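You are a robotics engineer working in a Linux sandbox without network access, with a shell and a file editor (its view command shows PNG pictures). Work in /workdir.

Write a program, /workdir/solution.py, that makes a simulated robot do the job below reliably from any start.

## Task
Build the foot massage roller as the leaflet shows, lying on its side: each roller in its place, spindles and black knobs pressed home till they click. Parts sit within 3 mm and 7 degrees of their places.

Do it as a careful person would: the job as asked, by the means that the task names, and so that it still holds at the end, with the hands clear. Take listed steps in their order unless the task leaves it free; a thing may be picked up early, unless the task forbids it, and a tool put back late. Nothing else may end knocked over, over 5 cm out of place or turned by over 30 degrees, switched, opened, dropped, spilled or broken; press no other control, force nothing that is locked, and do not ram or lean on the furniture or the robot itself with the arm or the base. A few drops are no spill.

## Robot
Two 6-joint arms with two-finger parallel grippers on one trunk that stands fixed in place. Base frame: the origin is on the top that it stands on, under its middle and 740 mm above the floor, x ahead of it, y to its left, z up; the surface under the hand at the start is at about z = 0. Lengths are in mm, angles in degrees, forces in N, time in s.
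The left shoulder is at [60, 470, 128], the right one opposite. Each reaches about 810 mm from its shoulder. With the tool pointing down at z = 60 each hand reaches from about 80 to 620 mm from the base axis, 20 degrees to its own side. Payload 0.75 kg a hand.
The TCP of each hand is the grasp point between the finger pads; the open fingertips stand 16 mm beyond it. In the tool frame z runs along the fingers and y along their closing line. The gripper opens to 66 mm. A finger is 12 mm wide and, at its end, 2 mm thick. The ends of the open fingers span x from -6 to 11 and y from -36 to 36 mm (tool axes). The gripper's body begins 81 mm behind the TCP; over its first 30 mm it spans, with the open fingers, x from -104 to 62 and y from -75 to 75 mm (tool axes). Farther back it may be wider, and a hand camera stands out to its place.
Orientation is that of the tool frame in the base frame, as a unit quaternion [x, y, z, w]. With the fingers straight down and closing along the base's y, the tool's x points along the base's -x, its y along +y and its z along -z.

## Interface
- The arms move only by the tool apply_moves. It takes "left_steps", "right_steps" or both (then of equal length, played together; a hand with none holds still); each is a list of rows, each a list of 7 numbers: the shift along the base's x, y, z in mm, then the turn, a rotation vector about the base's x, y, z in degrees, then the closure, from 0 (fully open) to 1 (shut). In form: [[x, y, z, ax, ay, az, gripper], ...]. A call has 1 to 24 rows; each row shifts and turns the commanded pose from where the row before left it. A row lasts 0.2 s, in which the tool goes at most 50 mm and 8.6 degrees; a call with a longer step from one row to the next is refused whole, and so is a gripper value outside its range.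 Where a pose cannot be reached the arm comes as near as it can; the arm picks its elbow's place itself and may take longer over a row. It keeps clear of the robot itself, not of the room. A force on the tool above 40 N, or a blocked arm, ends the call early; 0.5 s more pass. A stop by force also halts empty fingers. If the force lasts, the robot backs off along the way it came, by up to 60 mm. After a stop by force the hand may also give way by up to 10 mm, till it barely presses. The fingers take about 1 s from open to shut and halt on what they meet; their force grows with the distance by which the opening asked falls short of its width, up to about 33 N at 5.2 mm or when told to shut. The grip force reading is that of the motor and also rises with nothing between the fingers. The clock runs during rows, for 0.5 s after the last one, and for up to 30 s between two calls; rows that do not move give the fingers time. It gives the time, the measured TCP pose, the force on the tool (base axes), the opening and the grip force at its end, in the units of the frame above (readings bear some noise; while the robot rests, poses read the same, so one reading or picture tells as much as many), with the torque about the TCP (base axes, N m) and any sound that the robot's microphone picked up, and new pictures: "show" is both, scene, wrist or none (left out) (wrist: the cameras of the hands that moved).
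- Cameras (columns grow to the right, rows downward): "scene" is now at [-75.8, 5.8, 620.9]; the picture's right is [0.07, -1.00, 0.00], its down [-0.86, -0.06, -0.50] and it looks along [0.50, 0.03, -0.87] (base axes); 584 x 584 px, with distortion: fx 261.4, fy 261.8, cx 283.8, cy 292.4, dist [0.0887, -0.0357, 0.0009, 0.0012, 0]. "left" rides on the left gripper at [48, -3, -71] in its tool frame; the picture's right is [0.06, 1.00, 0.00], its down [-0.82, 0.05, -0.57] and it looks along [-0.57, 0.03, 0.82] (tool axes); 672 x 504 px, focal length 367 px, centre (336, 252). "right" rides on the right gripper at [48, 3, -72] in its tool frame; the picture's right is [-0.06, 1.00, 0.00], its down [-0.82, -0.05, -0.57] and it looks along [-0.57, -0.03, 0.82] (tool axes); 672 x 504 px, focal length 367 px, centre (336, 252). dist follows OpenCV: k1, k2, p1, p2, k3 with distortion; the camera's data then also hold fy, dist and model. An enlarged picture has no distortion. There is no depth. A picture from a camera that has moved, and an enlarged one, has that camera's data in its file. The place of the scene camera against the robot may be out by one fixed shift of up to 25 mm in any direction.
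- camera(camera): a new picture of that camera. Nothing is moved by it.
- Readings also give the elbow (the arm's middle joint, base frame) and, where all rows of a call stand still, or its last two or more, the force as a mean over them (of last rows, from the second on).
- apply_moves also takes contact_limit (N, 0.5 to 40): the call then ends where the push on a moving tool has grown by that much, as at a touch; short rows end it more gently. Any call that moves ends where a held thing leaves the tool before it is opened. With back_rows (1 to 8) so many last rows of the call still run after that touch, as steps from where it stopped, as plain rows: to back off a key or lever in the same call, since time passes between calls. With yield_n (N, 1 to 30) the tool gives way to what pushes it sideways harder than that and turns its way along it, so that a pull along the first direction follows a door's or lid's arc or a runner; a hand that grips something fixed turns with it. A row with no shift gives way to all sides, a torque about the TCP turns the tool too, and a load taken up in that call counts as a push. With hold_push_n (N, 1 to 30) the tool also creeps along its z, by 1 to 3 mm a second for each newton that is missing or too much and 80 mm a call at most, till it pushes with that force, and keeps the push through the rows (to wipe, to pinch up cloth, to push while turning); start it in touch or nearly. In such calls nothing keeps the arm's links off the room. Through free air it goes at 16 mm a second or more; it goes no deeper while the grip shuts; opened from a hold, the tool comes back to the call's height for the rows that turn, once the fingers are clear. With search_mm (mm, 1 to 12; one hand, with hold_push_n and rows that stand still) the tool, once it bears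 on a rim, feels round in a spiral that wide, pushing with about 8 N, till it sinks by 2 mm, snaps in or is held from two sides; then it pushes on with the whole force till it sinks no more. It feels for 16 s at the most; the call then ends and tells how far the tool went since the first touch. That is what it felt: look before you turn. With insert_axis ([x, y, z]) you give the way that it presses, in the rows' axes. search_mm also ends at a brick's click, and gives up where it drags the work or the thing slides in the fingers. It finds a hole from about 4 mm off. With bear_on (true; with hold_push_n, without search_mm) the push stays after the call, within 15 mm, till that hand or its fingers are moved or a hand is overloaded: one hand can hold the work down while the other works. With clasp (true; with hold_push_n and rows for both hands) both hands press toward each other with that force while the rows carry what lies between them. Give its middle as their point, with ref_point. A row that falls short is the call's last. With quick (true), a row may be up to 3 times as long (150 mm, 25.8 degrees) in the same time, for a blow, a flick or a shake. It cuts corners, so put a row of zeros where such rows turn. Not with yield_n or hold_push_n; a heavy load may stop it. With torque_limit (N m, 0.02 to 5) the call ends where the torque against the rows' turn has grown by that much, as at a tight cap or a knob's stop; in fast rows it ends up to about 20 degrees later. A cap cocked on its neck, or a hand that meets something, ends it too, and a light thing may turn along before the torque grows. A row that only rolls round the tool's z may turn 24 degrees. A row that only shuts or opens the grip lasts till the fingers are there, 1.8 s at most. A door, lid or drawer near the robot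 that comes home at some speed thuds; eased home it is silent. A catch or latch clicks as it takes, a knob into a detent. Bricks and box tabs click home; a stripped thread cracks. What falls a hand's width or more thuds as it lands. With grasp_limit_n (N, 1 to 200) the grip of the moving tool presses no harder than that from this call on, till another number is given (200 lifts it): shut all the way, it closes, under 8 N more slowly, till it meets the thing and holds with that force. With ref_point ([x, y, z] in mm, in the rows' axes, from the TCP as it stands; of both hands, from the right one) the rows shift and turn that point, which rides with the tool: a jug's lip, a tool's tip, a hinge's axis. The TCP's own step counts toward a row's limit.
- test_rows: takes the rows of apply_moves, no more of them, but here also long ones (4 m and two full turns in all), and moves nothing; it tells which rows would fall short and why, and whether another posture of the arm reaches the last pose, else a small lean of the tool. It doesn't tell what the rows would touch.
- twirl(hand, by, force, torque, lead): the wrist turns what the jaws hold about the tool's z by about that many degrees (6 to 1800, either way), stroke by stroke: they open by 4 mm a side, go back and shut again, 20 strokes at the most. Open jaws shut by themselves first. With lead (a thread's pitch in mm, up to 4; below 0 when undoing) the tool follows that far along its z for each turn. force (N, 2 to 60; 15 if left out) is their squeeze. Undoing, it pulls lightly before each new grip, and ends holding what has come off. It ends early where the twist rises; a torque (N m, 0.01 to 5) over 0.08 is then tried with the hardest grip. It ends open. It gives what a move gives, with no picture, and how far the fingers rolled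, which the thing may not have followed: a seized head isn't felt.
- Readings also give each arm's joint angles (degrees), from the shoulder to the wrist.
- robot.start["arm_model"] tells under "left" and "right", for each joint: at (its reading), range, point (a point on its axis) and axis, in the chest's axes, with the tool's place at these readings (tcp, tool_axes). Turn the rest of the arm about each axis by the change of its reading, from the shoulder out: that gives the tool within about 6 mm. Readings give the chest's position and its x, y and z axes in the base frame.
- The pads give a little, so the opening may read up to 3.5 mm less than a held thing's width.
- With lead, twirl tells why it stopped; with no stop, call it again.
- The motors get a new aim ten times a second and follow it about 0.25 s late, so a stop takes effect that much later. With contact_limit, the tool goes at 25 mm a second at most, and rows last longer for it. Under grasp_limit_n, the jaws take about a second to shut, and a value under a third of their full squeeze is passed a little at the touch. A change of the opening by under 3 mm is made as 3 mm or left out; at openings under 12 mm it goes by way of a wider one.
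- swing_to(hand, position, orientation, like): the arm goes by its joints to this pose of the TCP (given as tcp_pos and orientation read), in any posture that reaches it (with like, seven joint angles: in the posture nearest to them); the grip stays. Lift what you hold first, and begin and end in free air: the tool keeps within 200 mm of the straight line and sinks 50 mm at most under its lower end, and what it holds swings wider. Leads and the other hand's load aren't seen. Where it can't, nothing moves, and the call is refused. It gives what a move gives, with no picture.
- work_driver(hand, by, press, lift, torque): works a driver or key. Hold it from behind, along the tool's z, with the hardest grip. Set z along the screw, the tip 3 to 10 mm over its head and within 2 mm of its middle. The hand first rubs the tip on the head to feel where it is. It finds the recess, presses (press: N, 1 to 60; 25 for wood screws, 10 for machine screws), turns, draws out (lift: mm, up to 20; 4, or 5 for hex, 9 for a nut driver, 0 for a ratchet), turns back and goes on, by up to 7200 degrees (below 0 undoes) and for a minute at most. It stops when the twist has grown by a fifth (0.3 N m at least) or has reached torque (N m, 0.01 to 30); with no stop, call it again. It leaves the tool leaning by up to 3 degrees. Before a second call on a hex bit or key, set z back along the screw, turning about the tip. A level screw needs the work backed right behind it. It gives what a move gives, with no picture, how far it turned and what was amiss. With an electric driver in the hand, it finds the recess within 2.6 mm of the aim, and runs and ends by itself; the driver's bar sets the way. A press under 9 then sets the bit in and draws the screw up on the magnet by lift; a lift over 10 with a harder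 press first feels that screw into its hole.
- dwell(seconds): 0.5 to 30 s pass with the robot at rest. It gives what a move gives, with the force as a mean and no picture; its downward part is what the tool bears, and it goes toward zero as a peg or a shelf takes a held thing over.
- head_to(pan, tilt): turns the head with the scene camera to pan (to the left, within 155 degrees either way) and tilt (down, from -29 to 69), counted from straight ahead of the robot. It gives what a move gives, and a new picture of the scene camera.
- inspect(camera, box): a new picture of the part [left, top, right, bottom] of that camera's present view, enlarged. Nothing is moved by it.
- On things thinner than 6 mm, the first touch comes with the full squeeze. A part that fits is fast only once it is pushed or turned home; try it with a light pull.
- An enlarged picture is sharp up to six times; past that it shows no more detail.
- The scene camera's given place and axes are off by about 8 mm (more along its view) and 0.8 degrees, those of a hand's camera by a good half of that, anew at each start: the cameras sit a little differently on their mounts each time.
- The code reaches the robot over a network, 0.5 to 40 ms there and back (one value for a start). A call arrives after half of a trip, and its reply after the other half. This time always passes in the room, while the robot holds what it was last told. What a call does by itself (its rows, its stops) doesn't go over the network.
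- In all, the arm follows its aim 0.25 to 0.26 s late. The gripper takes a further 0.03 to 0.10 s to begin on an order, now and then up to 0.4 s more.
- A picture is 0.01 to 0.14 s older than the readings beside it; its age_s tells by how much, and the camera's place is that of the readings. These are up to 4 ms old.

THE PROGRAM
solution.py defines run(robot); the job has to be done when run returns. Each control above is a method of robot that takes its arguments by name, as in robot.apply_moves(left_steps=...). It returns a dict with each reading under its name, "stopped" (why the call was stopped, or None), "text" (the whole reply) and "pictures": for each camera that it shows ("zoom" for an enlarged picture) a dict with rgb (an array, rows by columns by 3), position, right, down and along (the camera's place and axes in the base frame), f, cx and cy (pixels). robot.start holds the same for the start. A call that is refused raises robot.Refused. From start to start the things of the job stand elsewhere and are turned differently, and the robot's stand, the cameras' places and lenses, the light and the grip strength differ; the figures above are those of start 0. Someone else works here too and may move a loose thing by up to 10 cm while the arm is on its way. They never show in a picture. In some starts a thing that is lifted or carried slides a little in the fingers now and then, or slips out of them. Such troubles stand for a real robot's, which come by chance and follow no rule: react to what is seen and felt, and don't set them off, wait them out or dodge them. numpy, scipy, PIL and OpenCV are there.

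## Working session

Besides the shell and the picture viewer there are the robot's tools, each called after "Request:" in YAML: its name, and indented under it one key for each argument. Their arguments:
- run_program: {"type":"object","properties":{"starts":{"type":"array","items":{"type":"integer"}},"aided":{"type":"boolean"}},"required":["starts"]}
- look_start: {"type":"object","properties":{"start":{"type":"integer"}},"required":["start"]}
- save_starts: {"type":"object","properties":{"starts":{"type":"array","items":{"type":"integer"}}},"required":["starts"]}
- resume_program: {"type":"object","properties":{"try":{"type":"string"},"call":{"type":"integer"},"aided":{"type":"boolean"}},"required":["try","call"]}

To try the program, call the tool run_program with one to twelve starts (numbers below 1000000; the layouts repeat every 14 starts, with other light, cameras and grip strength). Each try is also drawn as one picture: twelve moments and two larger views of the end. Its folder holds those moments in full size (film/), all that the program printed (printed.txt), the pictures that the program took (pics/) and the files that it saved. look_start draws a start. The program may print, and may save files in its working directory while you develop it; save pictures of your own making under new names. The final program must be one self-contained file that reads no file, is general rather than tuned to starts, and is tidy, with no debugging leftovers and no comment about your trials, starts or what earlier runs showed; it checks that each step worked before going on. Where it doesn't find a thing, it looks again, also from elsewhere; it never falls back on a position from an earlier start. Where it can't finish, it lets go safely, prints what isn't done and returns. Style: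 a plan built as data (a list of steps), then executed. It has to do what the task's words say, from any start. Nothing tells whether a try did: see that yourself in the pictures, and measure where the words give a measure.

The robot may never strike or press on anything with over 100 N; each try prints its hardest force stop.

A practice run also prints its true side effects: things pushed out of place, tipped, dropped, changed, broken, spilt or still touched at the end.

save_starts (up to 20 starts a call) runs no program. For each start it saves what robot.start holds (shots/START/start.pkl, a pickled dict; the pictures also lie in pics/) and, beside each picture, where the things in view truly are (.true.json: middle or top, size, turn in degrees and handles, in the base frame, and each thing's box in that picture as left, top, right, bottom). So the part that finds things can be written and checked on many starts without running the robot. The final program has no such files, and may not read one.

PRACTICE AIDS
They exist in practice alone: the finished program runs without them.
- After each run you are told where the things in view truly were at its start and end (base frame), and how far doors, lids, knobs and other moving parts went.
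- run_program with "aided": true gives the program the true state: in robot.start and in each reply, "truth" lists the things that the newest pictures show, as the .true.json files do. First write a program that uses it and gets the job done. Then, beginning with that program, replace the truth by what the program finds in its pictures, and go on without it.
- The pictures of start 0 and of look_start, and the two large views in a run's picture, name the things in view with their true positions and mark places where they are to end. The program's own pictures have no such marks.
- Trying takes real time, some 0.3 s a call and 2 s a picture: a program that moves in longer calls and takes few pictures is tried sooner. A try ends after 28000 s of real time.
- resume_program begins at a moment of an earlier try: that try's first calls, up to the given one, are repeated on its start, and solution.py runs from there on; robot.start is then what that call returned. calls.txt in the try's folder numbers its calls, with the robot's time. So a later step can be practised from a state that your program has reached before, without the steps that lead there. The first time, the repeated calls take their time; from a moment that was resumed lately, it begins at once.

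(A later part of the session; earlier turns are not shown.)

```bash
cd /workdir/dev; cat src/40_survey.py src/50_routes.py
```

```text
# ---------------------------------------------------------------- finding the things on the table

LARGE_THINGS = ["dark cheek", "pale cheek", "rack"]
SMALL_PARTS = ["ball roller", "ribbed roller", "studded roller", "spool roller", "knob", "spindle"]


class SceneCamera:
    """The head's camera, turned to the table for good, and the error of its given pose."""

    def __init__(self, robot):
        self.robot, self.error = robot, np.zeros(6)
        self.whole = robot.head_to(pan=0, tilt=64)["pictures"]["scene"]
        self.given = given_pose(self.whole)

    @property
    def pose(self):
        return screw(self.error, self.given[:3, 3]) @ self.given

    def zoom(self, point, half):
        """An enlarged picture round the point, that many pixels to each side."""
        whole = self.whole
        matrix = np.array([[whole["f"], 0, whole["cx"]], [0, whole["fy"], whole["cy"]], [0, 0, 1]])
        local = carry(inverse(self.pose), [point])
        middle = cv2.projectPoints(local, np.zeros(3), np.zeros(3), matrix, np.array(whole["dist"]))[0].ravel()
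        middle = np.clip(middle, half, np.array(whole["rgb"].shape[1::-1]) - half).astype(int)
        box = [int(v) for v in np.r_[middle - half, middle + half]]
        return self.robot.inspect(camera="scene", box=box)["pictures"]["zoom"]

    def close_up(self, thing):
        reach = np.linalg.norm(thing.skin - thing.middle, axis=1).max() + 20
        half = int(max(50, reach * Lens(self.whole, self.pose).pixels_per_mm(thing.middle)))
        return View(self.zoom(thing.middle, half), self.pose)

    def overview(self):
        """Both halves of the table, joined into one picture."""
        joined = {"f": 560, "cx": 600, "cy": 260, "rgb": np.zeros((620, 1200, 3), np.float32)}
        for y, columns in ((330, slice(0, 600)), (-330, slice(600, 1200))):
            half = self.zoom((130, y, 0), 152)
            scale = joined["f"] / half["f"]
            offset = [joined[key] - 0.5 - scale * (half[key] - 0.5) for key in ("cx", "cy")]
            warped = cv2.warpAffine(balanced(half["rgb"]), np.c_[np.eye(2) * scale, offset], (1200, 620))
            joined["rgb"][:, columns] = warped[:, columns]
        return View(joined, self.pose)


def large_blobs(mask, least):
    """The blobs of a mask that have at least that many pixels."""
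    solid = cv2.morphologyEx(np.uint8(mask > 0.5), cv2.MORPH_OPEN, np.ones((3, 3)))
    _, labels, stats, _ = cv2.connectedComponentsWithStats(solid)
    return np.uint8(np.r_[False, stats[1:, cv2.CC_STAT_AREA] >= least][labels])


def hull_of(mask):
    return cv2.approxPolyDP(cv2.convexHull(cv2.findNonZero(mask)), 3, True)[:, 0]


def leaflet_skin(corners):
    """Points all over the leaflet's stand, which leans back from the side of its outline that is nearest."""
    a, b = min(zip(corners, np.roll(corners, 1, 0)),
               key=lambda side: np.linalg.norm(sum(side)) - 4 * min(np.linalg.norm(side[0] - side[1]), 250))
    back = unit(np.cross([0, 0, 1], b - a))
    back *= np.sign(back @ a)
    along, depth = grid(span(-10, np.linalg.norm(b - a) + 10, 1.3), span(-2, 200, 1.3)).T[..., None]
    return a + along * unit(b - a) + depth * back + np.minimum(depth * 1.8 + 5, 330) * [0, 0, 1]


def open_table(view):
    """The pixels in which parts may be looked for, the corners of the table, and the leaflet."""
    mat = large_blobs(view.masks["mat"], 15000)
    if not mat.any():
        raise Setback("the table is not in sight")
    table, leaflet = np.zeros_like(mat), np.zeros((0, 3))
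    paint_hull(table, hull_of(mat), 1)
    table = cv2.erode(table, np.ones((5, 5)))
    paper = large_blobs(view.masks["white"] * (1 - view.masks["pale"]) * table, 600)
    if paper.any():
        paint_hull(table, hull_of(paper), 0, 4)
        leaflet = leaflet_skin(view.at_height(hull_of(paper), 0))
    scale = view.pixels_per_mm(view.at_height(view.centre[None], 0)[0])
    table[cv2.dilate(large_blobs(view.masks["black"], (48 * scale) ** 2), np.ones((9, 9))) > 0] = 0
    paint_hull(table, view.project(np.vstack([ring(58, z, 10)[0] for z in (0, 55)])), 0)
    return table, view.at_height(hull_of(mat), 0), leaflet


def blobs_like(view, table, shape):
    """Where blobs of the shape's colour lie, the thickest first, and which way each stretches."""
    mask = cv2.morphologyEx(np.uint8(view.masks[shape.colour] * table > 0.4), cv2.MORPH_CLOSE, np.ones((3, 3)))
    cv2.drawContours(mask, cv2.findContours(mask, cv2.RETR_EXTERNAL, cv2.CHAIN_APPROX_SIMPLE)[0], -1, 1, -1)
    size = np.sort(shape.high - shape.low)
    pixels = np.argwhere(mask)[:, ::-1]
    points = view.at_height(pixels, size[0] / 2)
    thickness = cv2.distanceTransform(mask, cv2.DIST_L2, 3)[mask > 0] * ((points - view.eye) @ view.pose[:3, 2]) / view.focal
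    left = thickness > 0.24 * size[1]
    while left.any():
        middle = deepest = points[np.argmax(thickness * left)]
        for _ in range(1 if size[2] < 100 else 4):
            near = np.linalg.norm(points - middle, axis=1) < 0.6 * size[2]
            middle = points[near].mean(0)
        stretch = np.linalg.eigh(np.cov(points[near, :2].T))[1][:, 1]
        yield middle, np.arctan2(stretch[1], stretch[0]) / DEG
        left &= ~near & (np.linalg.norm(points - deepest, axis=1) > 0.3 * size[2])


def ways_to_rest(kind, middle, stretch):
    """The poses in which a part may rest there, the usual one first."""
    shape = SHAPES[kind]
    place = shift(*middle[:2]) @ turn("z", stretch)
    if isinstance(shape, Board):
        return [place, place @ turn("z", 180)]
    lying = shift(z=shape.high[0]) @ turn("y", 90) @ shift(z=-shape.height / 2)
    if kind == "spindle":
        return [place @ lying]
    poses = [place] + [place @ turn("z", angle) @ lying for angle in range(0, 180 if shape.bore else 360, 30)]
    return poses if shape.bore else poses + [place @ shift(z=shape.height) @ turn("y", 180)]


def grounded(view, fit, resting):
    """The fit, moved along the line of sight till it is as high and as level as the resting thing."""
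    point = [0, 0, resting.shape.height] if resting.upright else resting.shape.middle
    levelled = turn("z", twist_between(resting.pose, fit.thing.pose)[5] / DEG) @ resting.pose
    target = view.at_height(view.project(carry(fit.thing.pose, [point])), carry(levelled, point)[2])[0]
    return fit._replace(thing=resting.at(shift(*(target - carry(levelled, point))) @ levelled))


def identify(view, kind, middle, stretch, others, enough=0.7):
    """The best fit of a part at that place, however it rests."""
    fits, long = [], np.ptp(SHAPES[kind].skin) > 100
    for pose in ways_to_rest(kind, middle, stretch):
        thing = Thing(kind, pose)
        spread = np.diag(sigmas(15, [0.5, 0.5, 8]) if long else sigmas(4, [0.5, 0.5, 12]))
        fits.append(grounded(view, track(view, thing, spread, others), thing))
        if not long and fits[0].edges > enough:
            break
    return max(fits, key=lambda fit: fit.merit + 0.04 * fit.thing.upright)


def cross_off(view, table, thing):
    for shape, pose in thing.solids:
        paint_hull(table, view.project(carry(pose, shape.skin[::3])), 0, 3)


def find_large(view, table, kind, known, others):
    """Finds a cheek or the rack: where it was, or else anywhere."""
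    fits = [track(view, known, on_table(3, 1), others)] if known else []
    if not fits or fits[0].merit < 0.6:
        if known:
            guesses = [search(view, known, on_table(45, 20), others, 3000, seed) for seed in range(3)]
            fits += [track(view, guess, on_table(3, 1), others) for guess in guesses]
        if not known or len(known.pieces) == 1:
            blobs = itertools.islice(blobs_like(view, table, SHAPES[kind]), 4)
            fits += [identify(view, kind, middle, stretch, others) for middle, stretch in blobs]
    best = max(fits, key=lambda fit: fit.merit, default=None)
    return best.thing if best and best.merit > 0.45 else None


def spindles_in(rack):
    return [Thing("spindle", rack.pose @ slot) for slot in RACK_SLOTS]


def recalled(view, known, rack):
    """The known things, but for those whose place the picture shows bare. A rack is full at first."""
    before = one_of(known, "rack")
    if rack and not before:
        known = known + spindles_in(rack)
    elif rack:
        moved = rack.pose @ inverse(before.pose)
        known = [thing.at(moved @ thing.pose) if thing.kind == "spindle" and thing.upright else thing for thing in known]
    return [thing for thing in known if sample(view.masks["mat"], view.project(thing.skin[::9])).mean() < 0.6]


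def find_things(view, table, known, wanted):
    """Everything on the table. wanted tells how many loose things of each kind there have to be."""
    found = []
    for kind in LARGE_THINGS:
        thing = find_large(view, table, kind, one_of(known, kind), found) if wanted[kind] else None
        if thing:
            cross_off(view, table, thing)
            found.append(thing)
    rack = one_of(found, "rack")
    known = recalled(view, known, rack)
    for thing in known:
        if thing.kind == "spindle" and thing.upright:
            cross_off(view, table, thing)
    for kind in LARGE_THINGS + SMALL_PARTS:
        missing = wanted[kind] - sum(thing.kind == kind for thing in found)
        if not missing:
            continue
        blobs = itertools.islice(blobs_like(view, table, SHAPES[kind]), missing + 3 if kind in SMALL_PARTS else 0)
        fits = [identify(view, kind, middle, stretch, found, 0.55) for middle, stretch in blobs]
        rated = [(fit.merit, fit.thing) for fit in fits] + [(0.58, thing) for thing in known if thing.kind == kind]
        if kind == "spindle" and rack:
            rated += [(fit_edges(view, thing, thing, np.diag(sigmas(2, 0.7)), [rack]).edges, thing) for thing in spindles_in(rack)]
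        for merit, thing in sorted(rated, key=lambda rating: -rating[0]):
            if missing and merit > 0.48 and not any(thing.clashes_with(other) for other in found):
                cross_off(view, table, thing)
                found.append(thing)
                missing -= 1
    return found

# ---------------------------------------------------------------- keeping clear of things

@functools.lru_cache(None)
def robot_body():
    """The heights of the robot's mast and its foot, and of the room that each shoulder needs."""
    x, y = np.indices(Terrain.SIZE) * Terrain.CELL + Terrain.CORNER[:, None, None]
    shoulder = np.sqrt((99 ** 2 - (x - 60) ** 2 - (abs(y) - 470) ** 2).clip(0))
    places = [(abs(x + 60) < 91) & (abs(y) < 31), np.hypot(x, y) < 52, shoulder > 0]
    return np.select(places, [700, 60, 128 + shoulder], -np.inf).astype(np.float32)


WIDE, HEADROOM = 18, 18  # margins, sideways and upward, for a hand on its way


class Terrain:
    """The height of whatever stands on the table, on a grid."""
    CELL, CORNER, SIZE = 2.0, np.array([-450, -800]), (650, 800)

    def __init__(self, skins, floor=0.0):
        points = np.vstack(skins)
        self.maps = {0: np.maximum(robot_body(), floor)}
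        np.maximum.at(self.maps[0], self.cells(points), points[:, 2].astype(np.float32))

    def cells(self, points):
        cells = np.round((points[..., :2] - self.CORNER) / self.CELL).astype(int)
        return cells[..., 0].clip(0, self.SIZE[0] - 1), cells[..., 1].clip(0, self.SIZE[1] - 1)

    def overlap(self, points, margin):
        """How far the points have to rise to be above all that is within the margin of them."""
        if margin not in self.maps:
            size = 2 * int(margin / self.CELL) + 1
            self.maps[margin] = cv2.dilate(self.maps[0], cv2.getStructuringElement(cv2.MORPH_ELLIPSE, (size, size)))
        return float((self.maps[margin][self.cells(points)] - points[:, 2]).max())


def moving_skin(gap, load=None):
    """Points on the hand and what it holds, in the hand's frame."""
    return np.vstack([hand_skin(gap)] + ([load.skin[::5]] if load else []))


def rise_needed(arm, terrain, hand, skin, headroom=HEADROOM):
    return max(0.0, terrain.overlap(np.vstack([carry(hand, skin), arm.forearm_skin(hand)]), WIDE) + headroom)


def route(arm, terrain, start, goal, skin, headroom=HEADROOM):
    """Poses from above the start to above the goal, over and round what is in the way."""
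    first, last = arm.solve(start), arm.solve(goal)
    wrist = [0, 0, -WRIST_TO_TCP] - FINGERTIP[:3, 3]
    a, b = carry(start, wrist), carry(goal, wrist)
    length = np.linalg.norm(b - a)
    count = int(max(length / 22, abs(last - first)[3:].max() / (4 * DEG), abs(last - first)[[0, 5]].sum() / (6 * DEG))) + 2
    shares = np.linspace(0, 1, count)
    turned = [arm.chain(first + (last - first) * share + arm.errors[:6])[0][:3, :3] for share in shares]
    aside = unit(np.cross([0, 0, 1], b - a))
    slack = max(1.0, 0.3 - min(arm.leeway(start), arm.leeway(goal)))
    routes = []
    for bulge in (0, 0.15, -0.15, 0.3, -0.3):
        way = a + np.outer(shares, b - a) + np.outer(np.sin(np.pi * shares).clip(0) ** 0.7, aside * bulge * length)
        hands = np.array([frame(rotation, place - rotation @ wrist) for rotation, place in zip(turned, way)])
        heights = np.array([hand[2, 3] + rise_needed(arm, terrain, hand, skin, headroom) for hand in hands])
        heights = np.minimum(np.maximum.accumulate(heights), np.maximum.accumulate(heights[::-1])[::-1])
        hands[:, 2, 3] = (heights - 15 * abs(np.arange(count)[:, None] - np.arange(count))).max(1)
        cost = arm.strain(hands, slack).max() + hands[:, 2, 3].max() / 40 + 5 * abs(bulge)
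        routes.append((cost, hands))
    cost, hands = min(routes, key=lambda option: option[0])
    return hands if np.isfinite(cost) else None


def travel(arm, terrain, goal, headroom=HEADROOM):
    """Goes straight up as far as needed, across, and straight down to the goal."""
    hands = route(arm, terrain, arm.hand, goal, moving_skin(arm.gap, arm.load), headroom)
    if hands is None:
        raise Setback(f"the {arm.side} arm finds no way there")
    if hands[0, 2, 3] > arm.hand[2, 3] + 3:
        arm.line(hands[0], 12)
    arm.follow(hands[1:])
    if np.any(abs(arm.miss(hands[-1])) > sigmas(3, 2)):
        arm.line(hands[-1])
    if hands[-1, 2, 3] > goal[2, 3] + 3:
        arm.line(goal, 12)


def park(arm, terrain):
    if np.any(abs(arm.miss(arm.berth)) > sigmas(25, 12)):
        travel(arm, terrain, arm.berth)


def go_to_look(arm, terrain, targets, gain, random, headroom=30):
    """Takes the hand's camera to where it gains most, of poses that look at the targets; tells whether it went."""
    lens, skin, options = arm.lens(), hand_skin(arm.gap), []
    for target in targets:
        bearing = np.arctan2(*(target - arm.shoulder)[1::-1]) / DEG
        hand = pointing(bearing + random.uniform(-130, 130), random.uniform(-15, 45))
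        hand = shift(*(target - hand[:3, :3] @ [-0.3, 0, 1] * random.uniform(70, 260))) @ hand
        if arm.leeway(hand) > 3 and not rise_needed(arm, terrain, hand, skin, headroom):
            lens.pose = hand @ arm.camera_on_hand
            options.append((gain(arm, lens, hand) - 0.3 * arm.strain(hand), hand))
    for merit, hand in sorted(options, key=lambda option: -option[0]):
        if np.isfinite(merit) and route(arm, terrain, arm.hand, hand, skin, headroom) is not None:
            travel(arm, terrain, hand, headroom)
            return True
    return False


def look_around(arms, terrain, things, kind, first_eye):
    """Looks for a part with the hands' cameras, above all where that eye could not see."""
    random, solids = np.random.default_rng(), [solid for thing in things for solid in thing.solids]
    places = grid(span(-60, 600, 20), span(-600, 600, 20), [12])
    unseen = 1 + 15.0 * rays_blocked(first_eye, places, solids)

    def in_sight(lens):
        seen = lens.shows(places) & (np.linalg.norm(places - lens.eye, axis=1) < 480)
        seen[seen] = ~rays_blocked(lens.eye, places[seen], solids)
        return seen

    for arm in arms:
        found = []
        for _ in range(5):
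            targets = random.choice(places, 150, p=unseen / unseen.sum())
            if not found and go_to_look(arm, terrain, targets, lambda _, lens, __: unseen @ in_sight(lens) / 20, random):
                view = arm.look()
                unseen[in_sight(view)] *= 0.2
                table = open_table(view)[0] & ~view.hidden
                for thing in things:
                    cross_off(view, table, thing)
                found = find_things(view, table, [], Counter([kind]))
        park(arm, terrain)
        if found:
            return found
    return []
```

```bash
cd /workdir/dev; cat src/60_calibration.py src/70_planning.py
```

```text
# ---------------------------------------------------------------- bringing arms and cameras into one frame

Sight = namedtuple("Sight", "arm angles lens owners marks pixels")
SCENE_ERRORS = sigmas(15, 0.8)
PLACE_ERRORS = np.array([30, 30, 10 * DEG])


class Calibration:
    """Finds the errors of the arms and cameras from how they all see the bores and tops of the parts."""

    def __init__(self, arms, scene, things):
        self.arms, self.scene, self.surveyed = arms, scene, list(things)
        self.things, self.sights = list(things), []
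        self.priors = np.r_[ARM_ERRORS, ARM_ERRORS, SCENE_ERRORS, np.tile(PLACE_ERRORS, len(things))]
        self.state, self.covariance = np.zeros(len(self.priors)), np.diag(self.priors ** 2)
        count = len(ARM_ERRORS)
        self.slots = {arms[0]: slice(0, count), arms[1]: slice(count, 2 * count), None: slice(2 * count, 2 * count + 6)}
        self.places = 2 * count + 6 + np.arange(3 * len(things)).reshape(-1, 3)

    def marks_in_sight(self, lens, thing):
        points = carry(thing.pose, thing.shape.marks)
        steep = unit(lens.eye - points)[:, 2] > 0.55
        return lens.shows(points) & steep & thing.upright & (thing.kind != "knob")

    def add(self, view, things, arm=None):
        """Notes where a picture shows the things; tells whether that were enough."""
        owners, marks, pixels = [], [], []
        for index, thing in enumerate(things):
            if self.marks_in_sight(view, thing).any():
                others = things[:index] + things[index + 1:]
                fit = track(view, thing, np.diag(sigmas([2, 2, 2 if arm else 12], 1)), others)
                points = carry(fit.thing.pose, thing.shape.marks)
                shown = self.marks_in_sight(view, fit.thing) & (fit.merit > 0.55) & (fit.share > 0.4)
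                shown &= ~rays_blocked(view.eye, points, [solid for other in others for solid in other.solids])
                owners += [index] * shown.sum()
                marks += list(thing.shape.marks[shown])
                pixels += list(view.project(points[shown]))
        if len(set(owners)) < 2 or len(owners) < 4:
            return False
        self.sights.append(Sight(arm, arm and arm.angles, view.lens, np.array(owners), np.array(marks), np.array(pixels)))
        self.adjust()
        return True

    def misses(self, sight):
        """How far each mark of a sight is from where it is expected, and how that answers the errors."""
        arm, lens = sight.arm, sight.lens
        lens.pose = arm.hand_at(sight.angles) @ arm.camera_on_hand if arm else self.scene.pose
        points = np.array([carry(self.things[i].pose, mark) for i, mark in zip(sight.owners, sight.marks)])
        rates = np.zeros((len(points), 2, len(self.state)))
        rates[..., self.slots[arm]] = -(lens.pixel_rates(points) @ arm.camera_rates(sight.angles) if arm
                                        else lens.pixel_rates(points, lens.eye))
        pivots = np.array([self.things[i].middle for i in sight.owners])
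        for row, own, index in zip(rates, lens.pixel_rates(points, pivots), sight.owners):
            row[:, self.places[index]] = own[:, [0, 1, 5]]
        return sight.pixels - lens.project(points), rates

    def adjust(self):
        for tolerance in (100, 20, 5, 2, 1, 1):
            misses, rates = map(np.concatenate, zip(*map(self.misses, self.sights)))
            weights = np.repeat(1 / (1 + (misses ** 2).sum(1) / tolerance ** 2), 2) / 0.5 ** 2
            rates = rates.reshape(len(weights), -1)
            self.covariance = np.linalg.inv(rates.T @ (rates * weights[:, None]) + np.diag(self.priors ** -2))
            self.state = self.state + self.covariance @ (rates.T @ (weights * misses.ravel()) - self.state / self.priors ** 2)
            for arm in self.arms:
                arm.errors = self.state[self.slots[arm]]
            self.scene.error = self.state[self.slots[None]]
            self.things = [thing.at(screw(np.r_[x, y, 0, 0, 0, angle], thing.middle) @ thing.pose)
                           for thing, (x, y, angle) in zip(self.surveyed, self.state[self.places])]

    def doubt(self, arm, angles, pivot):
        """The covariance of the twist, about the pivot, between the arm's camera and the dark cheek."""
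        rates = np.zeros((6, len(self.state)))
        rates[:, self.slots[arm]] = about(arm.camera_rates(angles), np.zeros(3), pivot)
        rates[:, self.places[0]] = -about(np.eye(6)[:, [0, 1, 5]], self.things[0].middle, pivot)
        return rates @ self.covariance @ rates.T + np.diag(sigmas(1, 0.15) ** 2)

    def look(self, arm):
        view = arm.look()
        near = [thing for thing in self.things if np.linalg.norm(thing.middle - view.eye) < 520]
        if not near:
            return False
        origin = shift(*np.mean([thing.middle for thing in near], 0))
        group = Thing("knob", origin, [(thing.kind, inverse(origin) @ thing.pose) for thing in near])
        spread = 1.3 * np.linalg.cholesky(self.doubt(arm, arm.angles, group.middle))
        group = track(view, search(view, group, spread, (), 4000), spread / 4).thing
        return self.add(view, [thing.at(group.pose @ inverse(origin) @ thing.pose) for thing in self.things], arm)

    def gain(self, arm, lens, hand):
        """How much a picture from that pose of the hand would tell."""
        points = np.vstack([carry(thing.pose, thing.shape.marks)[self.marks_in_sight(lens, thing)] for thing in self.things])
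        if len(points) < 6:
            return -np.inf
        rates = lens.pixel_rates(points, points.mean(0)).reshape(-1, 6)
        return np.linalg.slogdet(np.eye(6) + rates.T @ rates @ self.doubt(arm, arm.solve(hand), points.mean(0)))[1]

    def run(self, leaflet, pictures=10):
        random = np.random.default_rng(0)
        targets = [thing.middle for thing in self.things + self.things[:1] * len(self.things)]
        for arm in self.arms:
            taken = 0
            for _ in range(2 * pictures):
                floor, headroom = (140, 45) if taken < 2 else (40, 30)
                terrain = Terrain([leaflet] + [thing.skin for thing in self.things], floor)
                if go_to_look(arm, terrain, random.choice(targets, 400), self.gain, random, headroom):
                    taken += self.look(arm)
                if taken == pictures:
                    break
            park(arm, terrain)
            if taken < pictures / 2:
                raise Setback(f"the {arm.side} hand's camera does not make out the parts")



# ---------------------------------------------------------------- choosing how to move a part

Grip = namedtuple("Grip", "height depth width opening")  # depth: how far the fingers reach past that height
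GRIPS = {
    "dark cheek": Grip(10, 4, 43, 66), "pale cheek": Grip(9, 4, 43, 66),
    "spindle": Grip(102, 6, 10, 26), "knob": Grip(9, 4, 24, 38),
    "ball roller": Grip(18, 6, 37, 51), "ribbed roller": Grip(18, 6, 34, 48),
    "studded roller": Grip(18, 6, 34, 48), "spool roller": Grip(27, 4, 32, 48)}
PLAY = 9  # how much wider than a part the fingers open to leave it
STAND_OFF = 70  # how far from a part the hand stops to look at it
TIP_IN_VIEW = 26  # how far a held part may stand out sideways with its tip in the picture
RELAY_COST, LYING_COST = 6, 4  # of setting a part down on its way, and of leaving it on its side there

Leg = namedtuple("Leg", "arm thing grasp hold seat")  # grasp: the hand on the part before the fingers shut; hold: after


class Seat(namedtuple("Seat", "host place entry")):
    """A place for a part, on a host or on the table, and how far above it the part meets its guide."""

    @property
    def pose(self):
        return self.host.pose @ self.place if self.host else self.place


@functools.lru_cache(None)
def holds(kind):
    """Poses of the hand on a part, in the part's frame, each with its cost."""
    grip, options = GRIPS[kind], []
    if isinstance(SHAPES[kind], Board):
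        ways = [(x, 2.3, heading, grip.depth) for x in (0, 25, -25, 48, -48) for heading in (0, 180)]
    else:
        ways = [(0, 0, 0, depth) for depth in ([grip.depth, 1.5] if kind == "spindle" else [grip.depth])]
    tilts = [-50, -35, -20, 0, 10, 20, 30, 40, 48, 55, 61]
    tilts += [75, 90, -90] * isinstance(SHAPES[kind], Turned) + [105, 125, 145, 165] * (kind == "knob")
    for (x, y, heading, depth), tilt in itertools.product(ways, tilts):
        height = min(grip.height, max(45, TIP_IN_VIEW / np.sin(max(tilt, 1) * DEG)))
        hold = shift(x, y, height) @ pointing(heading, tilt) @ shift(z=depth)
        if not SHAPES[kind].contains(carry(shift(z=-3) @ hold, hand_skin(grip.opening))).any():
            options.append((hold, abs(x) / 20 + 2 * (depth < grip.depth) + 2.5 * (tilt < 0)))
    return options


def stances(thing, hold, skews=(0,)):
    """Poses that are as good as the part's own for a hand that holds it so, and their costs.

    A board that is taken askew turns straight as the fingers shut.
    """
    if isinstance(thing.shape, Board):
        pivot = shift(*carry(hold, [0, 0, -9]))
        return np.array([thing.pose @ pivot @ turn("z", skew) @ inverse(pivot) for skew in skews]), np.abs(skews) / 5
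    if abs(thing.pose[2, 2]) > 0.9:
        poses = [thing.pose @ turn("z", spin) for spin in range(0, 360, 10)]
    else:
        ends = [thing.pose] + [thing.pose @ shift(z=thing.shape.height) @ turn("y", 180)] * (thing.kind != "knob")
        closing = np.arctan2(hold[1, 1], hold[0, 1])
        poses = [pose @ turn("z", (np.arctan2(pose[2, 1], pose[2, 0]) - closing) / DEG + side)
                 for pose in ends for side in (90, -90)]
    return np.array(poses), np.zeros(len(poses))


def awkwardness(arm, hands, rise, back=0):
    """The cost of working in these poses, and of rising or backing off from them."""
    lean = np.arccos(np.clip(-hands[:, 2, 2], -1, 1)) / DEG
    strains = arm.strain(hands), arm.strain(shift(z=rise) @ hands, 1), arm.strain(hands @ shift(z=-back), 1)
    return np.where(lean < 66, (lean / 50) ** 2 + np.dot([0.6, 0.2, 0.2], strains), np.inf)


def room_for(arm, hand, gap):
    """Points on the hand and forearm, lowered the more, the farther they are from the fingertips."""
    skin = hand_skin(gap)
    points = carry(hand, skin) - np.outer(np.linalg.norm(skin[:, ::2], axis=1), [0, 0, 0.04])
    return np.vstack([points, arm.forearm_skin(hand)])


def room_to_take(arm, thing, hand, hold):
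    points = room_for(arm, hand, GRIPS[thing.kind].opening)
    points = [points - back * hand[:3, 2] for back in span(0, STAND_OFF, 24)]
    if isinstance(thing.shape, Board):
        points.append(thing.at(shift(z=3) @ hand @ inverse(hold)).skin[::9])
    return np.vstack(points)


def room_to_put(arm, load, hand, seat):
    points = room_for(arm, hand, GRIPS[load.kind].width + PLAY)
    return points if seat.host else np.vstack([points, carry(shift(z=3) @ hand, load.skin[::9])])


def tightness(terrain, points):
    return next((cost for margin, cost in ((16, 0), (8, 0.8), (4, 3)) if terrain.overlap(points, margin) < -0.3), np.inf)


def cheapest(costs, extra):
    """The least of costs[k] + extra(k), and its k; extra is slow and never below zero."""
    best = np.inf, 0
    for k in np.argsort(costs):
        if costs[k] >= best[0]:
            break
        best = min(best, (costs[k] + extra(k), k))
    return best


def way_to_take(arm, terrain, thing, hold):
    """The cost of taking the part by that hold, and the pose of the hand for it."""
    poses, costs = stances(thing, hold, (0, 5, -5, 10, -10, 15, -15, 20, -20))
    hands = poses @ hold
    cost, k = cheapest(costs + awkwardness(arm, hands, 65, STAND_OFF),
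                       lambda k: tightness(terrain, room_to_take(arm, thing, hands[k], hold)))
    return cost, hands[k]


def way_to_put(arm, terrain, load, seat):
    """The cost of seating a load, the pose of the hand for it, and how far short of it the hand has to let go.

    Only a roller may be let go short; it slides down its spindle by itself.
    """
    hold = inverse(load.pose)
    hands = stances(load.at(seat.pose), hold)[0] @ hold
    slides = np.zeros(len(hands))

    def extra(k):
        points = room_to_put(arm, load, hands[k], seat)
        if not (seat.host and isinstance(load.shape, Roller)):
            return tightness(terrain, points)
        slides[k] = max(0, terrain.overlap(points, 8) + 2)
        return slides[k] / 25 + max(0, slides[k] - 50) / 8 if slides[k] < seat.entry - 22 else np.inf

    cost, k = cheapest(awkwardness(arm, hands, seat.entry + 30), extra)
    return cost, hands[k], slides[k]


def hands_of(leg, terrain):
    """The load of a leg, and the poses of the hand at its start and at its end."""
    load = leg.thing.at(inverse(leg.hold))
    return load, leg.thing.pose @ leg.grasp, way_to_put(leg.arm, terrain, load, leg.seat)[1]


def passable(leg, terrain):
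    """Whether the arm finds a way from its berth to the part, on to its seat, and back."""
    load, start, end = hands_of(leg, terrain)
    arm, above = leg.arm, shift(z=leg.seat.entry + 20) @ end
    trips = (arm.berth, start @ shift(z=-STAND_OFF), None), (start, above, load), (above, arm.berth, None)
    return all(route(arm, terrain, a, b, moving_skin(GRIPS[load.kind].width, held)) is not None for a, b, held in trips)


class Choices:
    """The costs of moving one kind of part, for every arm and hold. Doubt shuffles near choices."""

    def __init__(self, arms, kind, doubt=0):
        self.kind, self.ways = kind, [(arm, hold) for arm in arms for hold, _ in holds(kind)]
        self.own_costs = np.tile([cost for _, cost in holds(kind)], len(arms))
        self.own_costs = self.own_costs + min(doubt, 3) * np.random.default_rng(doubt).random(len(self.ways))

    def taking(self, terrain, pose):
        return self.own_costs + [way_to_take(arm, terrain, Thing(self.kind, pose), hold)[0] for arm, hold in self.ways]

    def putting(self, terrain, seat):
        return np.array([way_to_put(arm, terrain, Thing(self.kind, inverse(hold)), seat)[0] for arm, hold in self.ways])

    def first_passable(self, terrain, thing, seats, costs):
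        """The cost and the leg of the cheapest move that can be made; costs has a row for each seat."""
        for index in np.argsort(costs, axis=None)[:40]:
            row, way = np.unravel_index(index, costs.shape)
            if np.isfinite(costs[row, way]):
                arm, hold = self.ways[way]
                leg = Leg(arm, thing, inverse(thing.pose) @ way_to_take(arm, terrain, thing, hold)[1], hold, seats[row])
                if passable(leg, terrain):
                    return costs[row, way], leg
        return np.inf, None

    def direct(self, terrain, thing, goal):
        costs = self.taking(terrain, thing.pose) + self.putting(terrain, goal)
        return self.first_passable(terrain, thing, [goal], costs[None])

    def by_relay(self, terrain, thing, goal, spots, later):
        """The first leg of a move by way of one or two of the spots; later is the terrain for the legs after it."""
        first = self.taking(terrain, thing.pose)
        if not spots or np.isinf(first).all():
            return np.inf, None
        taking = np.array([self.taking(later, spot.pose) for spot in spots])
        putting = np.array([self.putting(terrain, spot) + LYING_COST * (spot.pose[2, 2] < 0.9) for spot in spots])
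        to_go = (taking + self.putting(later, goal)).min(1)
        to_go = np.minimum(to_go, RELAY_COST + (taking[:, None] + putting + to_go[:, None]).min((1, 2)))
        return self.first_passable(terrain, thing, spots, first + putting + to_go[:, None] + RELAY_COST)


def free_spots(kind, rack, terrain, corners, seed=0):
    """Seats where a part of that kind may be set aside, some in each strip of the table."""
    random, spots = np.random.default_rng(seed), []

    def somewhere(y):
        rests = ways_to_rest(kind, random.uniform((130, y - 95), (380, y + 95)), random.uniform(0, 360))
        return rests[1] if kind in SMALL_PARTS and kind != "spindle" and random.random() < 0.3 else rests[0]

    def free(pose):
        inside = cv2.pointPolygonTest(np.float32(corners[:, :2]), pose[:2, 3], True) > 110
        return inside and terrain.overlap(carry(pose, SHAPES[kind].skin[::23]) * [1, 1, 0], 22) < 1

    if kind == "spindle" and rack:
        spots = [Seat(rack, slot, SHAPES["rack"].height - slot[2, 3]) for slot in RACK_SLOTS
                 if terrain.overlap(carry(rack.pose @ slot, [[0, 0, 50]]), 4) < 0]
    for y in (-285, -95, 95, 285):
        poses = filter(free, (somewhere(y) for _ in range(2000)))
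        spots += [Seat(None, pose, 0) for pose in itertools.islice(poses, 9)]
    return spots
```

```bash
cd /workdir/dev; cat src/80_handling.py
```

```text
# ---------------------------------------------------------------- taking, seating and pressing

GOOD_FIT = 0.55
TOUCH = 26  # N, the push at which a way that should be free is given up


def spot(arm, thing, others):
    """Where the hand's camera sees a thing that should be about where it was."""
    lean = 1.5 if thing.kind == "spindle" and thing.upright else 0.4
    yaw = 2 if isinstance(thing.shape, Board) else 0.1 if abs(thing.pose[2, 2]) > 0.9 else 5
    fit = track(arm.look(), thing, np.diag(sigmas([3, 3, 1.2], [lean, lean, yaw])), others, 2)
    return fit.thing if fit.merit > GOOD_FIT else None


def take(arm, terrain, leg, others):
    """Takes a part up, if the hand's camera finds it where it should be."""
    thing, grip = leg.thing, GRIPS[leg.thing.kind]
    arm.grip(grip.opening)
    travel(arm, terrain, thing.pose @ leg.grasp @ shift(z=-STAND_OFF))
    for back in (32, 3):
        thing = spot(arm, thing, others)
        if thing is None or np.linalg.norm(thing.middle - leg.thing.middle) > 12:
            raise Gone(leg.thing)
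        goal = thing.pose @ leg.grasp
        arm.line(goal @ shift(z=-back), 12, contact_limit=TOUCH)
        arm.settle(goal @ shift(z=-back), sigmas(2, 1.5))
    arm.settle(goal, sigmas(0.8, 1))
    if np.any(abs(arm.miss(goal)) > sigmas(3, 3)):
        raise Setback(f"the fingers do not get round the {thing.kind}")
    arm.grip(0)
    if not 0.65 * grip.width < arm.gap < grip.width + 4:
        arm.grip(grip.opening)
        raise Setback(f"the fingers missed the {thing.kind}")
    arm.load = thing.at(inverse(leg.hold))


def fit_held_spindle(view, expected, axis, spread, others):
    """The fit of a spindle in the fingers, which may swing about that axis.

    Little but its ends tells how far it has swung and slid, so both are tried step by step.
    """
    lengthwise = np.r_[expected.pose[:3, 2], 0, 0, 0]
    spread = spread - 0.7 * np.outer(lengthwise, lengthwise @ spread)
    rough = track(view, expected, spread, others, 3, 2.5).thing
    near, far = sorted([0, rough.shape.height], key=lambda z: np.linalg.norm(carry(rough.pose, [0, 0, z]) - view.eye))

    def rated(slide, swing):
        pose = rough.pose @ shift(z=slide)
        guess = rough.at(screw(np.r_[0, 0, 0, axis * swing * DEG], carry(pose, [0, 0, near])) @ pose)
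        fit = fit_edges(view, guess, guess, spread, others)
        middle, tip = view.project(carry(fit.thing.pose, [rough.shape.middle, [0, 0, far]]))
        ahead = unit(tip - middle)
        end = tip + ahead * ((view.project(fit.thing.skin[::7]) - tip) @ ahead).max()
        inside, outside = sample(view.mask("pale", 1), end + np.outer([-5, 4], ahead), 0.3)
        return fit.edges + 0.4 * (inside - outside) - 0.012 * abs((fit.thing.middle - expected.middle) @ lengthwise[:3]), fit

    ratings = itertools.starmap(rated, itertools.product(span(-7, 7, 3.5), span(-5, 5, 1)))
    return max(ratings, key=lambda rating: rating[0])[1]


def measure_load(arm, view, others):
    """Finds how the part sits in the fingers, in which it may have slid or swung."""
    hand, load = arm.hand, arm.load.at(arm.hand @ arm.load.pose)
    give = np.kron(np.eye(2), hand[:3, :3]) @ np.diag(sigmas([3, 1, 3], [1, 4, 1]))
    spread = about(give, carry(hand, [0, 0, -5]), load.middle)
    if load.kind == "spindle":
        fit = fit_held_spindle(view, load, hand[:3, 1], spread, others)
    else:
        fit = track(view, load, spread, others, 3, 2.5)
    if fit.merit < 0.5:
        raise Setback(f"the {load.kind} is not to be made out in the fingers")
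    arm.load = fit.thing.at(inverse(hand) @ fit.thing.pose)
    return fit.thing


def measure_piece(view, host, kind, place):
    """The fit of a part that should be in its place on the host. Till it is pressed home, a spindle may lean."""
    piece, lean, widening = Thing(kind, host.pose @ place), *((3, 3) if kind == "spindle" else (0.4, 1))
    spread = about(np.diag(sigmas([1.2, 1.2, 0.8], [lean, lean, 0.3])), carry(piece.pose, [0, 0, 7]), piece.middle)
    return track(view, piece, spread, [host], 3, widening)


def measure_host(view, host, others):
    """Where the hand's camera sees the thing that is worked on."""
    fit = track(view, host, np.diag(sigmas([2.5, 2.5, 1.2], [0.3, 0.3, 0.8])), others, 2)
    if fit.merit < 0.42 or np.linalg.norm(fit.thing.middle - host.middle) > 12:
        raise Setback(f"the {host.kind} is not where it was")
    return fit.thing


def viewpoint(arm, terrain, hand, host, marks):
    """A pose near that one from which the hand's camera sees the marks past the fingers and their load."""
    lens, skin = arm.lens(), moving_skin(arm.gap, arm.load)
    targets = np.vstack([mark + [0, 0, 1] + ring(8, 0, 5)[0] for mark in marks])

    def cost(offset):
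        pose = shift(*offset) @ hand
        if arm.leeway(pose) < -1 or terrain.overlap(carry(pose, skin), 12) > -6:
            return np.inf
        lens.pose = pose @ arm.camera_on_hand
        solids = host.solids + (arm.load.at(pose @ arm.load.pose).solids if arm.load else [])
        seen = lens.shows(targets) & ~rays_blocked(lens.eye, targets, solids)
        return np.linalg.norm(offset) / 150 - seen.mean()

    return shift(*min(grid(span(-48, 48, 12), span(-48, 48, 12), [0, 25]), key=cost)) @ hand


def aligned(hand, load, pose):
    """The pose nearest to the hand's in which its load is in that pose."""
    if isinstance(load.shape, Board):
        return pose @ inverse(load.pose)
    axes = inverse(pose) @ hand @ load.pose
    if axes[2, 2] < 0:
        pose = pose @ shift(z=load.shape.height) @ turn("y", 180)
        axes = inverse(pose) @ hand @ load.pose
    return pose @ turn("z", np.arctan2(axes[1, 0] - axes[0, 1], axes[0, 0] + axes[1, 1]) / DEG) @ inverse(load.pose)


def enter(arm, goal, entry, doubt):
    """Feeds the load into or onto its guide; tells whether it went.

    Where it lands on the rim, it is lifted and aimed anew, nearer to the camera or farther off by that doubt.
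    """
    tip = arm.load.pose[:3, 3]
    tolerance = sigmas([0.45, 0.45, 0.9], [0.7, 0.7, 0.3 if isinstance(arm.load.shape, Board) else 4])
    ahead = unit((carry(goal, tip) - carry(goal, arm.camera_on_hand[:3, 3])) * [1, 1, 0])

    def depth():
        return arm.miss(mouth, tip)[2]

    arm.line(shift(z=entry + 10) @ goal)
    for offset in (0, 0, doubt, -doubt):
        arc, mouth = arm.shoulder_arc(tip), shift(*offset * ahead) @ shift(z=entry) @ goal
        arm.settle(shift(*2 * arc / arc[2]) @ mouth, tolerance, tip)
        for _ in range(2):
            if depth() < 1:
                arm.dip(tip, 5.5 - depth())
        for _ in range(3):
            if 0.6 < depth() < 3.5:
                arm.nudge(shift(z=-7) @ mouth, tip, tolerance, free=False)
        if depth() >= 3.5:
            return True
        for _ in range(3):
            if depth() > -1:
                arm.dip(tip, -3.5)
    return False


def lower(arm, goal):
    """Lowers the load straight down; tells how far short of the goal it stays."""
    tip = arm.load.pose[:3, 3]
    while (left := -arm.miss(goal, tip)[2]) > 8:
        arm.line(shift(z=max(left - 35, 3)) @ goal, 8, contact_limit=TOUCH)
        if -arm.miss(goal, tip)[2] > left - 2:
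            return left
    arm.settle(goal, sigmas(1, 1.5), tip, 3)
    return -arm.miss(goal, tip)[2]


def bottom_out(arm, goal):
    """Feels for the floor of a spindle's hole, which may lie past the goal, and leaves the spindle upright on it."""
    tip = arm.load.pose[:3, 3]
    for _ in range(4):
        past = arm.miss(goal, tip)[2]
        arm.line(shift(z=-past - 4) @ goal)
        if arm.miss(goal, tip)[2] < past + 2.5:
            break
    arm.relax()
    arm.settle(shift(z=-arm.miss(goal, tip)[2]) @ goal, sigmas(1.5, [0.7, 0.7, 4]), tip, 4)


def release(arm):
    arm.relax()
    arm.load, width = None, GRIPS[arm.load.kind].width
    arm.grip(width + PLAY)
    arm.line(shift(z=20) @ arm.hand, 7)


def set_down(arm, terrain):
    """Lowers the load onto whatever is below it, and lets go."""
    clearance = -terrain.overlap(carry(arm.hand, moving_skin(arm.gap, arm.load)), 4)
    with contextlib.suppress(Setback):
        arm.line(shift(z=-max(clearance - 2, 0)) @ arm.hand, 8, contact_limit=TOUCH)
    if arm.load:
        release(arm)


def insert(arm, seat, hand, slide, others, doubt):
    """Brings the load into its seat on the host, as far as the hand can go with it; tells whether that worked."""
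    if not enter(arm, aligned(hand, arm.load, seat.pose), seat.entry, doubt):
        return False
    off = measure_load(arm, arm.look(), others + [seat.host]).pose[:3, 3] - seat.pose[:3, 3]
    if np.linalg.norm(off[:2]) > 3 + doubt or off[2] > seat.entry - 1.5:
        return False
    goal = shift(*off[:2], slide) @ aligned(hand, arm.load, seat.pose)
    short = lower(arm, goal)
    if arm.load.kind == "spindle":
        bottom_out(arm, goal)
    return arm.clicks or short < max(3, seat.entry - slide - 20)


def put(arm, terrain, seat, others):
    """Seats the load and lets go of it."""
    for doubt in (1, 2, 3, 1, 2):
        cost, hand, slide = way_to_put(arm, terrain, arm.load, seat)
        if np.isinf(cost):
            raise Setback(f"the {arm.load.kind} cannot be seated as it is held")
        above, host = shift(z=seat.entry + 16) @ hand, seat.host
        mouths = carry(shift(z=seat.entry) @ seat.pose, arm.load.shape.marks * [1, 1, 0])
        travel(arm, terrain, viewpoint(arm, terrain, above, host, mouths) if host else shift(z=10) @ above)
        view = arm.look()
        load = measure_load(arm, view, others + [host] * bool(host))
        if host:
            seat = seat._replace(host=measure_host(view, host, others + [load]))
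        goal = aligned(hand, arm.load, seat.pose)
        if np.any(abs(twist_between(hand, goal)[3:]) > 5 * DEG):
            continue
        if insert(arm, seat, hand, slide, others, doubt) if host else lower(arm, goal) < 8:
            release(arm)
            return
        arm.line(shift(z=seat.entry + 16) @ aligned(arm.hand, arm.load, seat.pose), 8)
    raise Setback(f"the {arm.load.kind} does not go into its place")


def way_to_press(arm, terrain, top):
    """The cost of pressing on that point with the lowest edge of the shut fingers, the hand's pose, and the edge."""
    options = list(itertools.product(range(0, 360, 10), (0, 8, 16, 24, 32, 40, 48)))
    edges = np.array([[4.8 * (tilt > 0), 0, 0] for _, tilt in options])
    hands = np.array([shift(*top) @ pointing(*option) @ shift(*-edge) for option, edge in zip(options, edges)])
    cost, k = cheapest(awkwardness(arm, hands, 40) + 0.3 * (edges[:, 0] > 0),
                       lambda k: tightness(terrain, room_for(arm, shift(z=4) @ hands[k], 0)))
    return cost, hands[k], edges[k]


def press(arms, terrain, assembly, others):
    """Presses the assembly's newest piece down till it clicks."""
    _, *earlier, (kind, place) = assembly.pieces
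    top = carry(assembly.pose @ place, [0, 0, SHAPES[kind].height])
    (cost, hand, edge), arm = min(((way_to_press(arm, terrain, top), arm) for arm in arms), key=lambda way: way[0][0])
    if np.isinf(cost):
        raise Setback("no hand can get there to press")
    arm.grip(0)
    travel(arm, terrain, viewpoint(arm, terrain, shift(z=25) @ hand, assembly, [top]))
    view = arm.look()
    host = measure_host(view, assembly.with_pieces(earlier), others + [Thing(kind, assembly.pose @ place)])
    fit = measure_piece(view, host, kind, place)
    if fit.merit < 0.42:
        raise Setback(f"the {kind} is not in its place")
    hand = shift(*(carry(fit.thing.pose, [0, 0, SHAPES[kind].height]) - top)) @ hand
    tolerance = sigmas([0.5, 0.5, 1], [1.5, 1.5, 5])
    arm.line(shift(z=10) @ hand)
    arm.settle(shift(z=3) @ hand, tolerance, edge)
    arm.nudge(shift(z=-1) @ hand, edge, tolerance)
    arm.bear_down(edge)
    arm.line(shift(z=20) @ hand)
```

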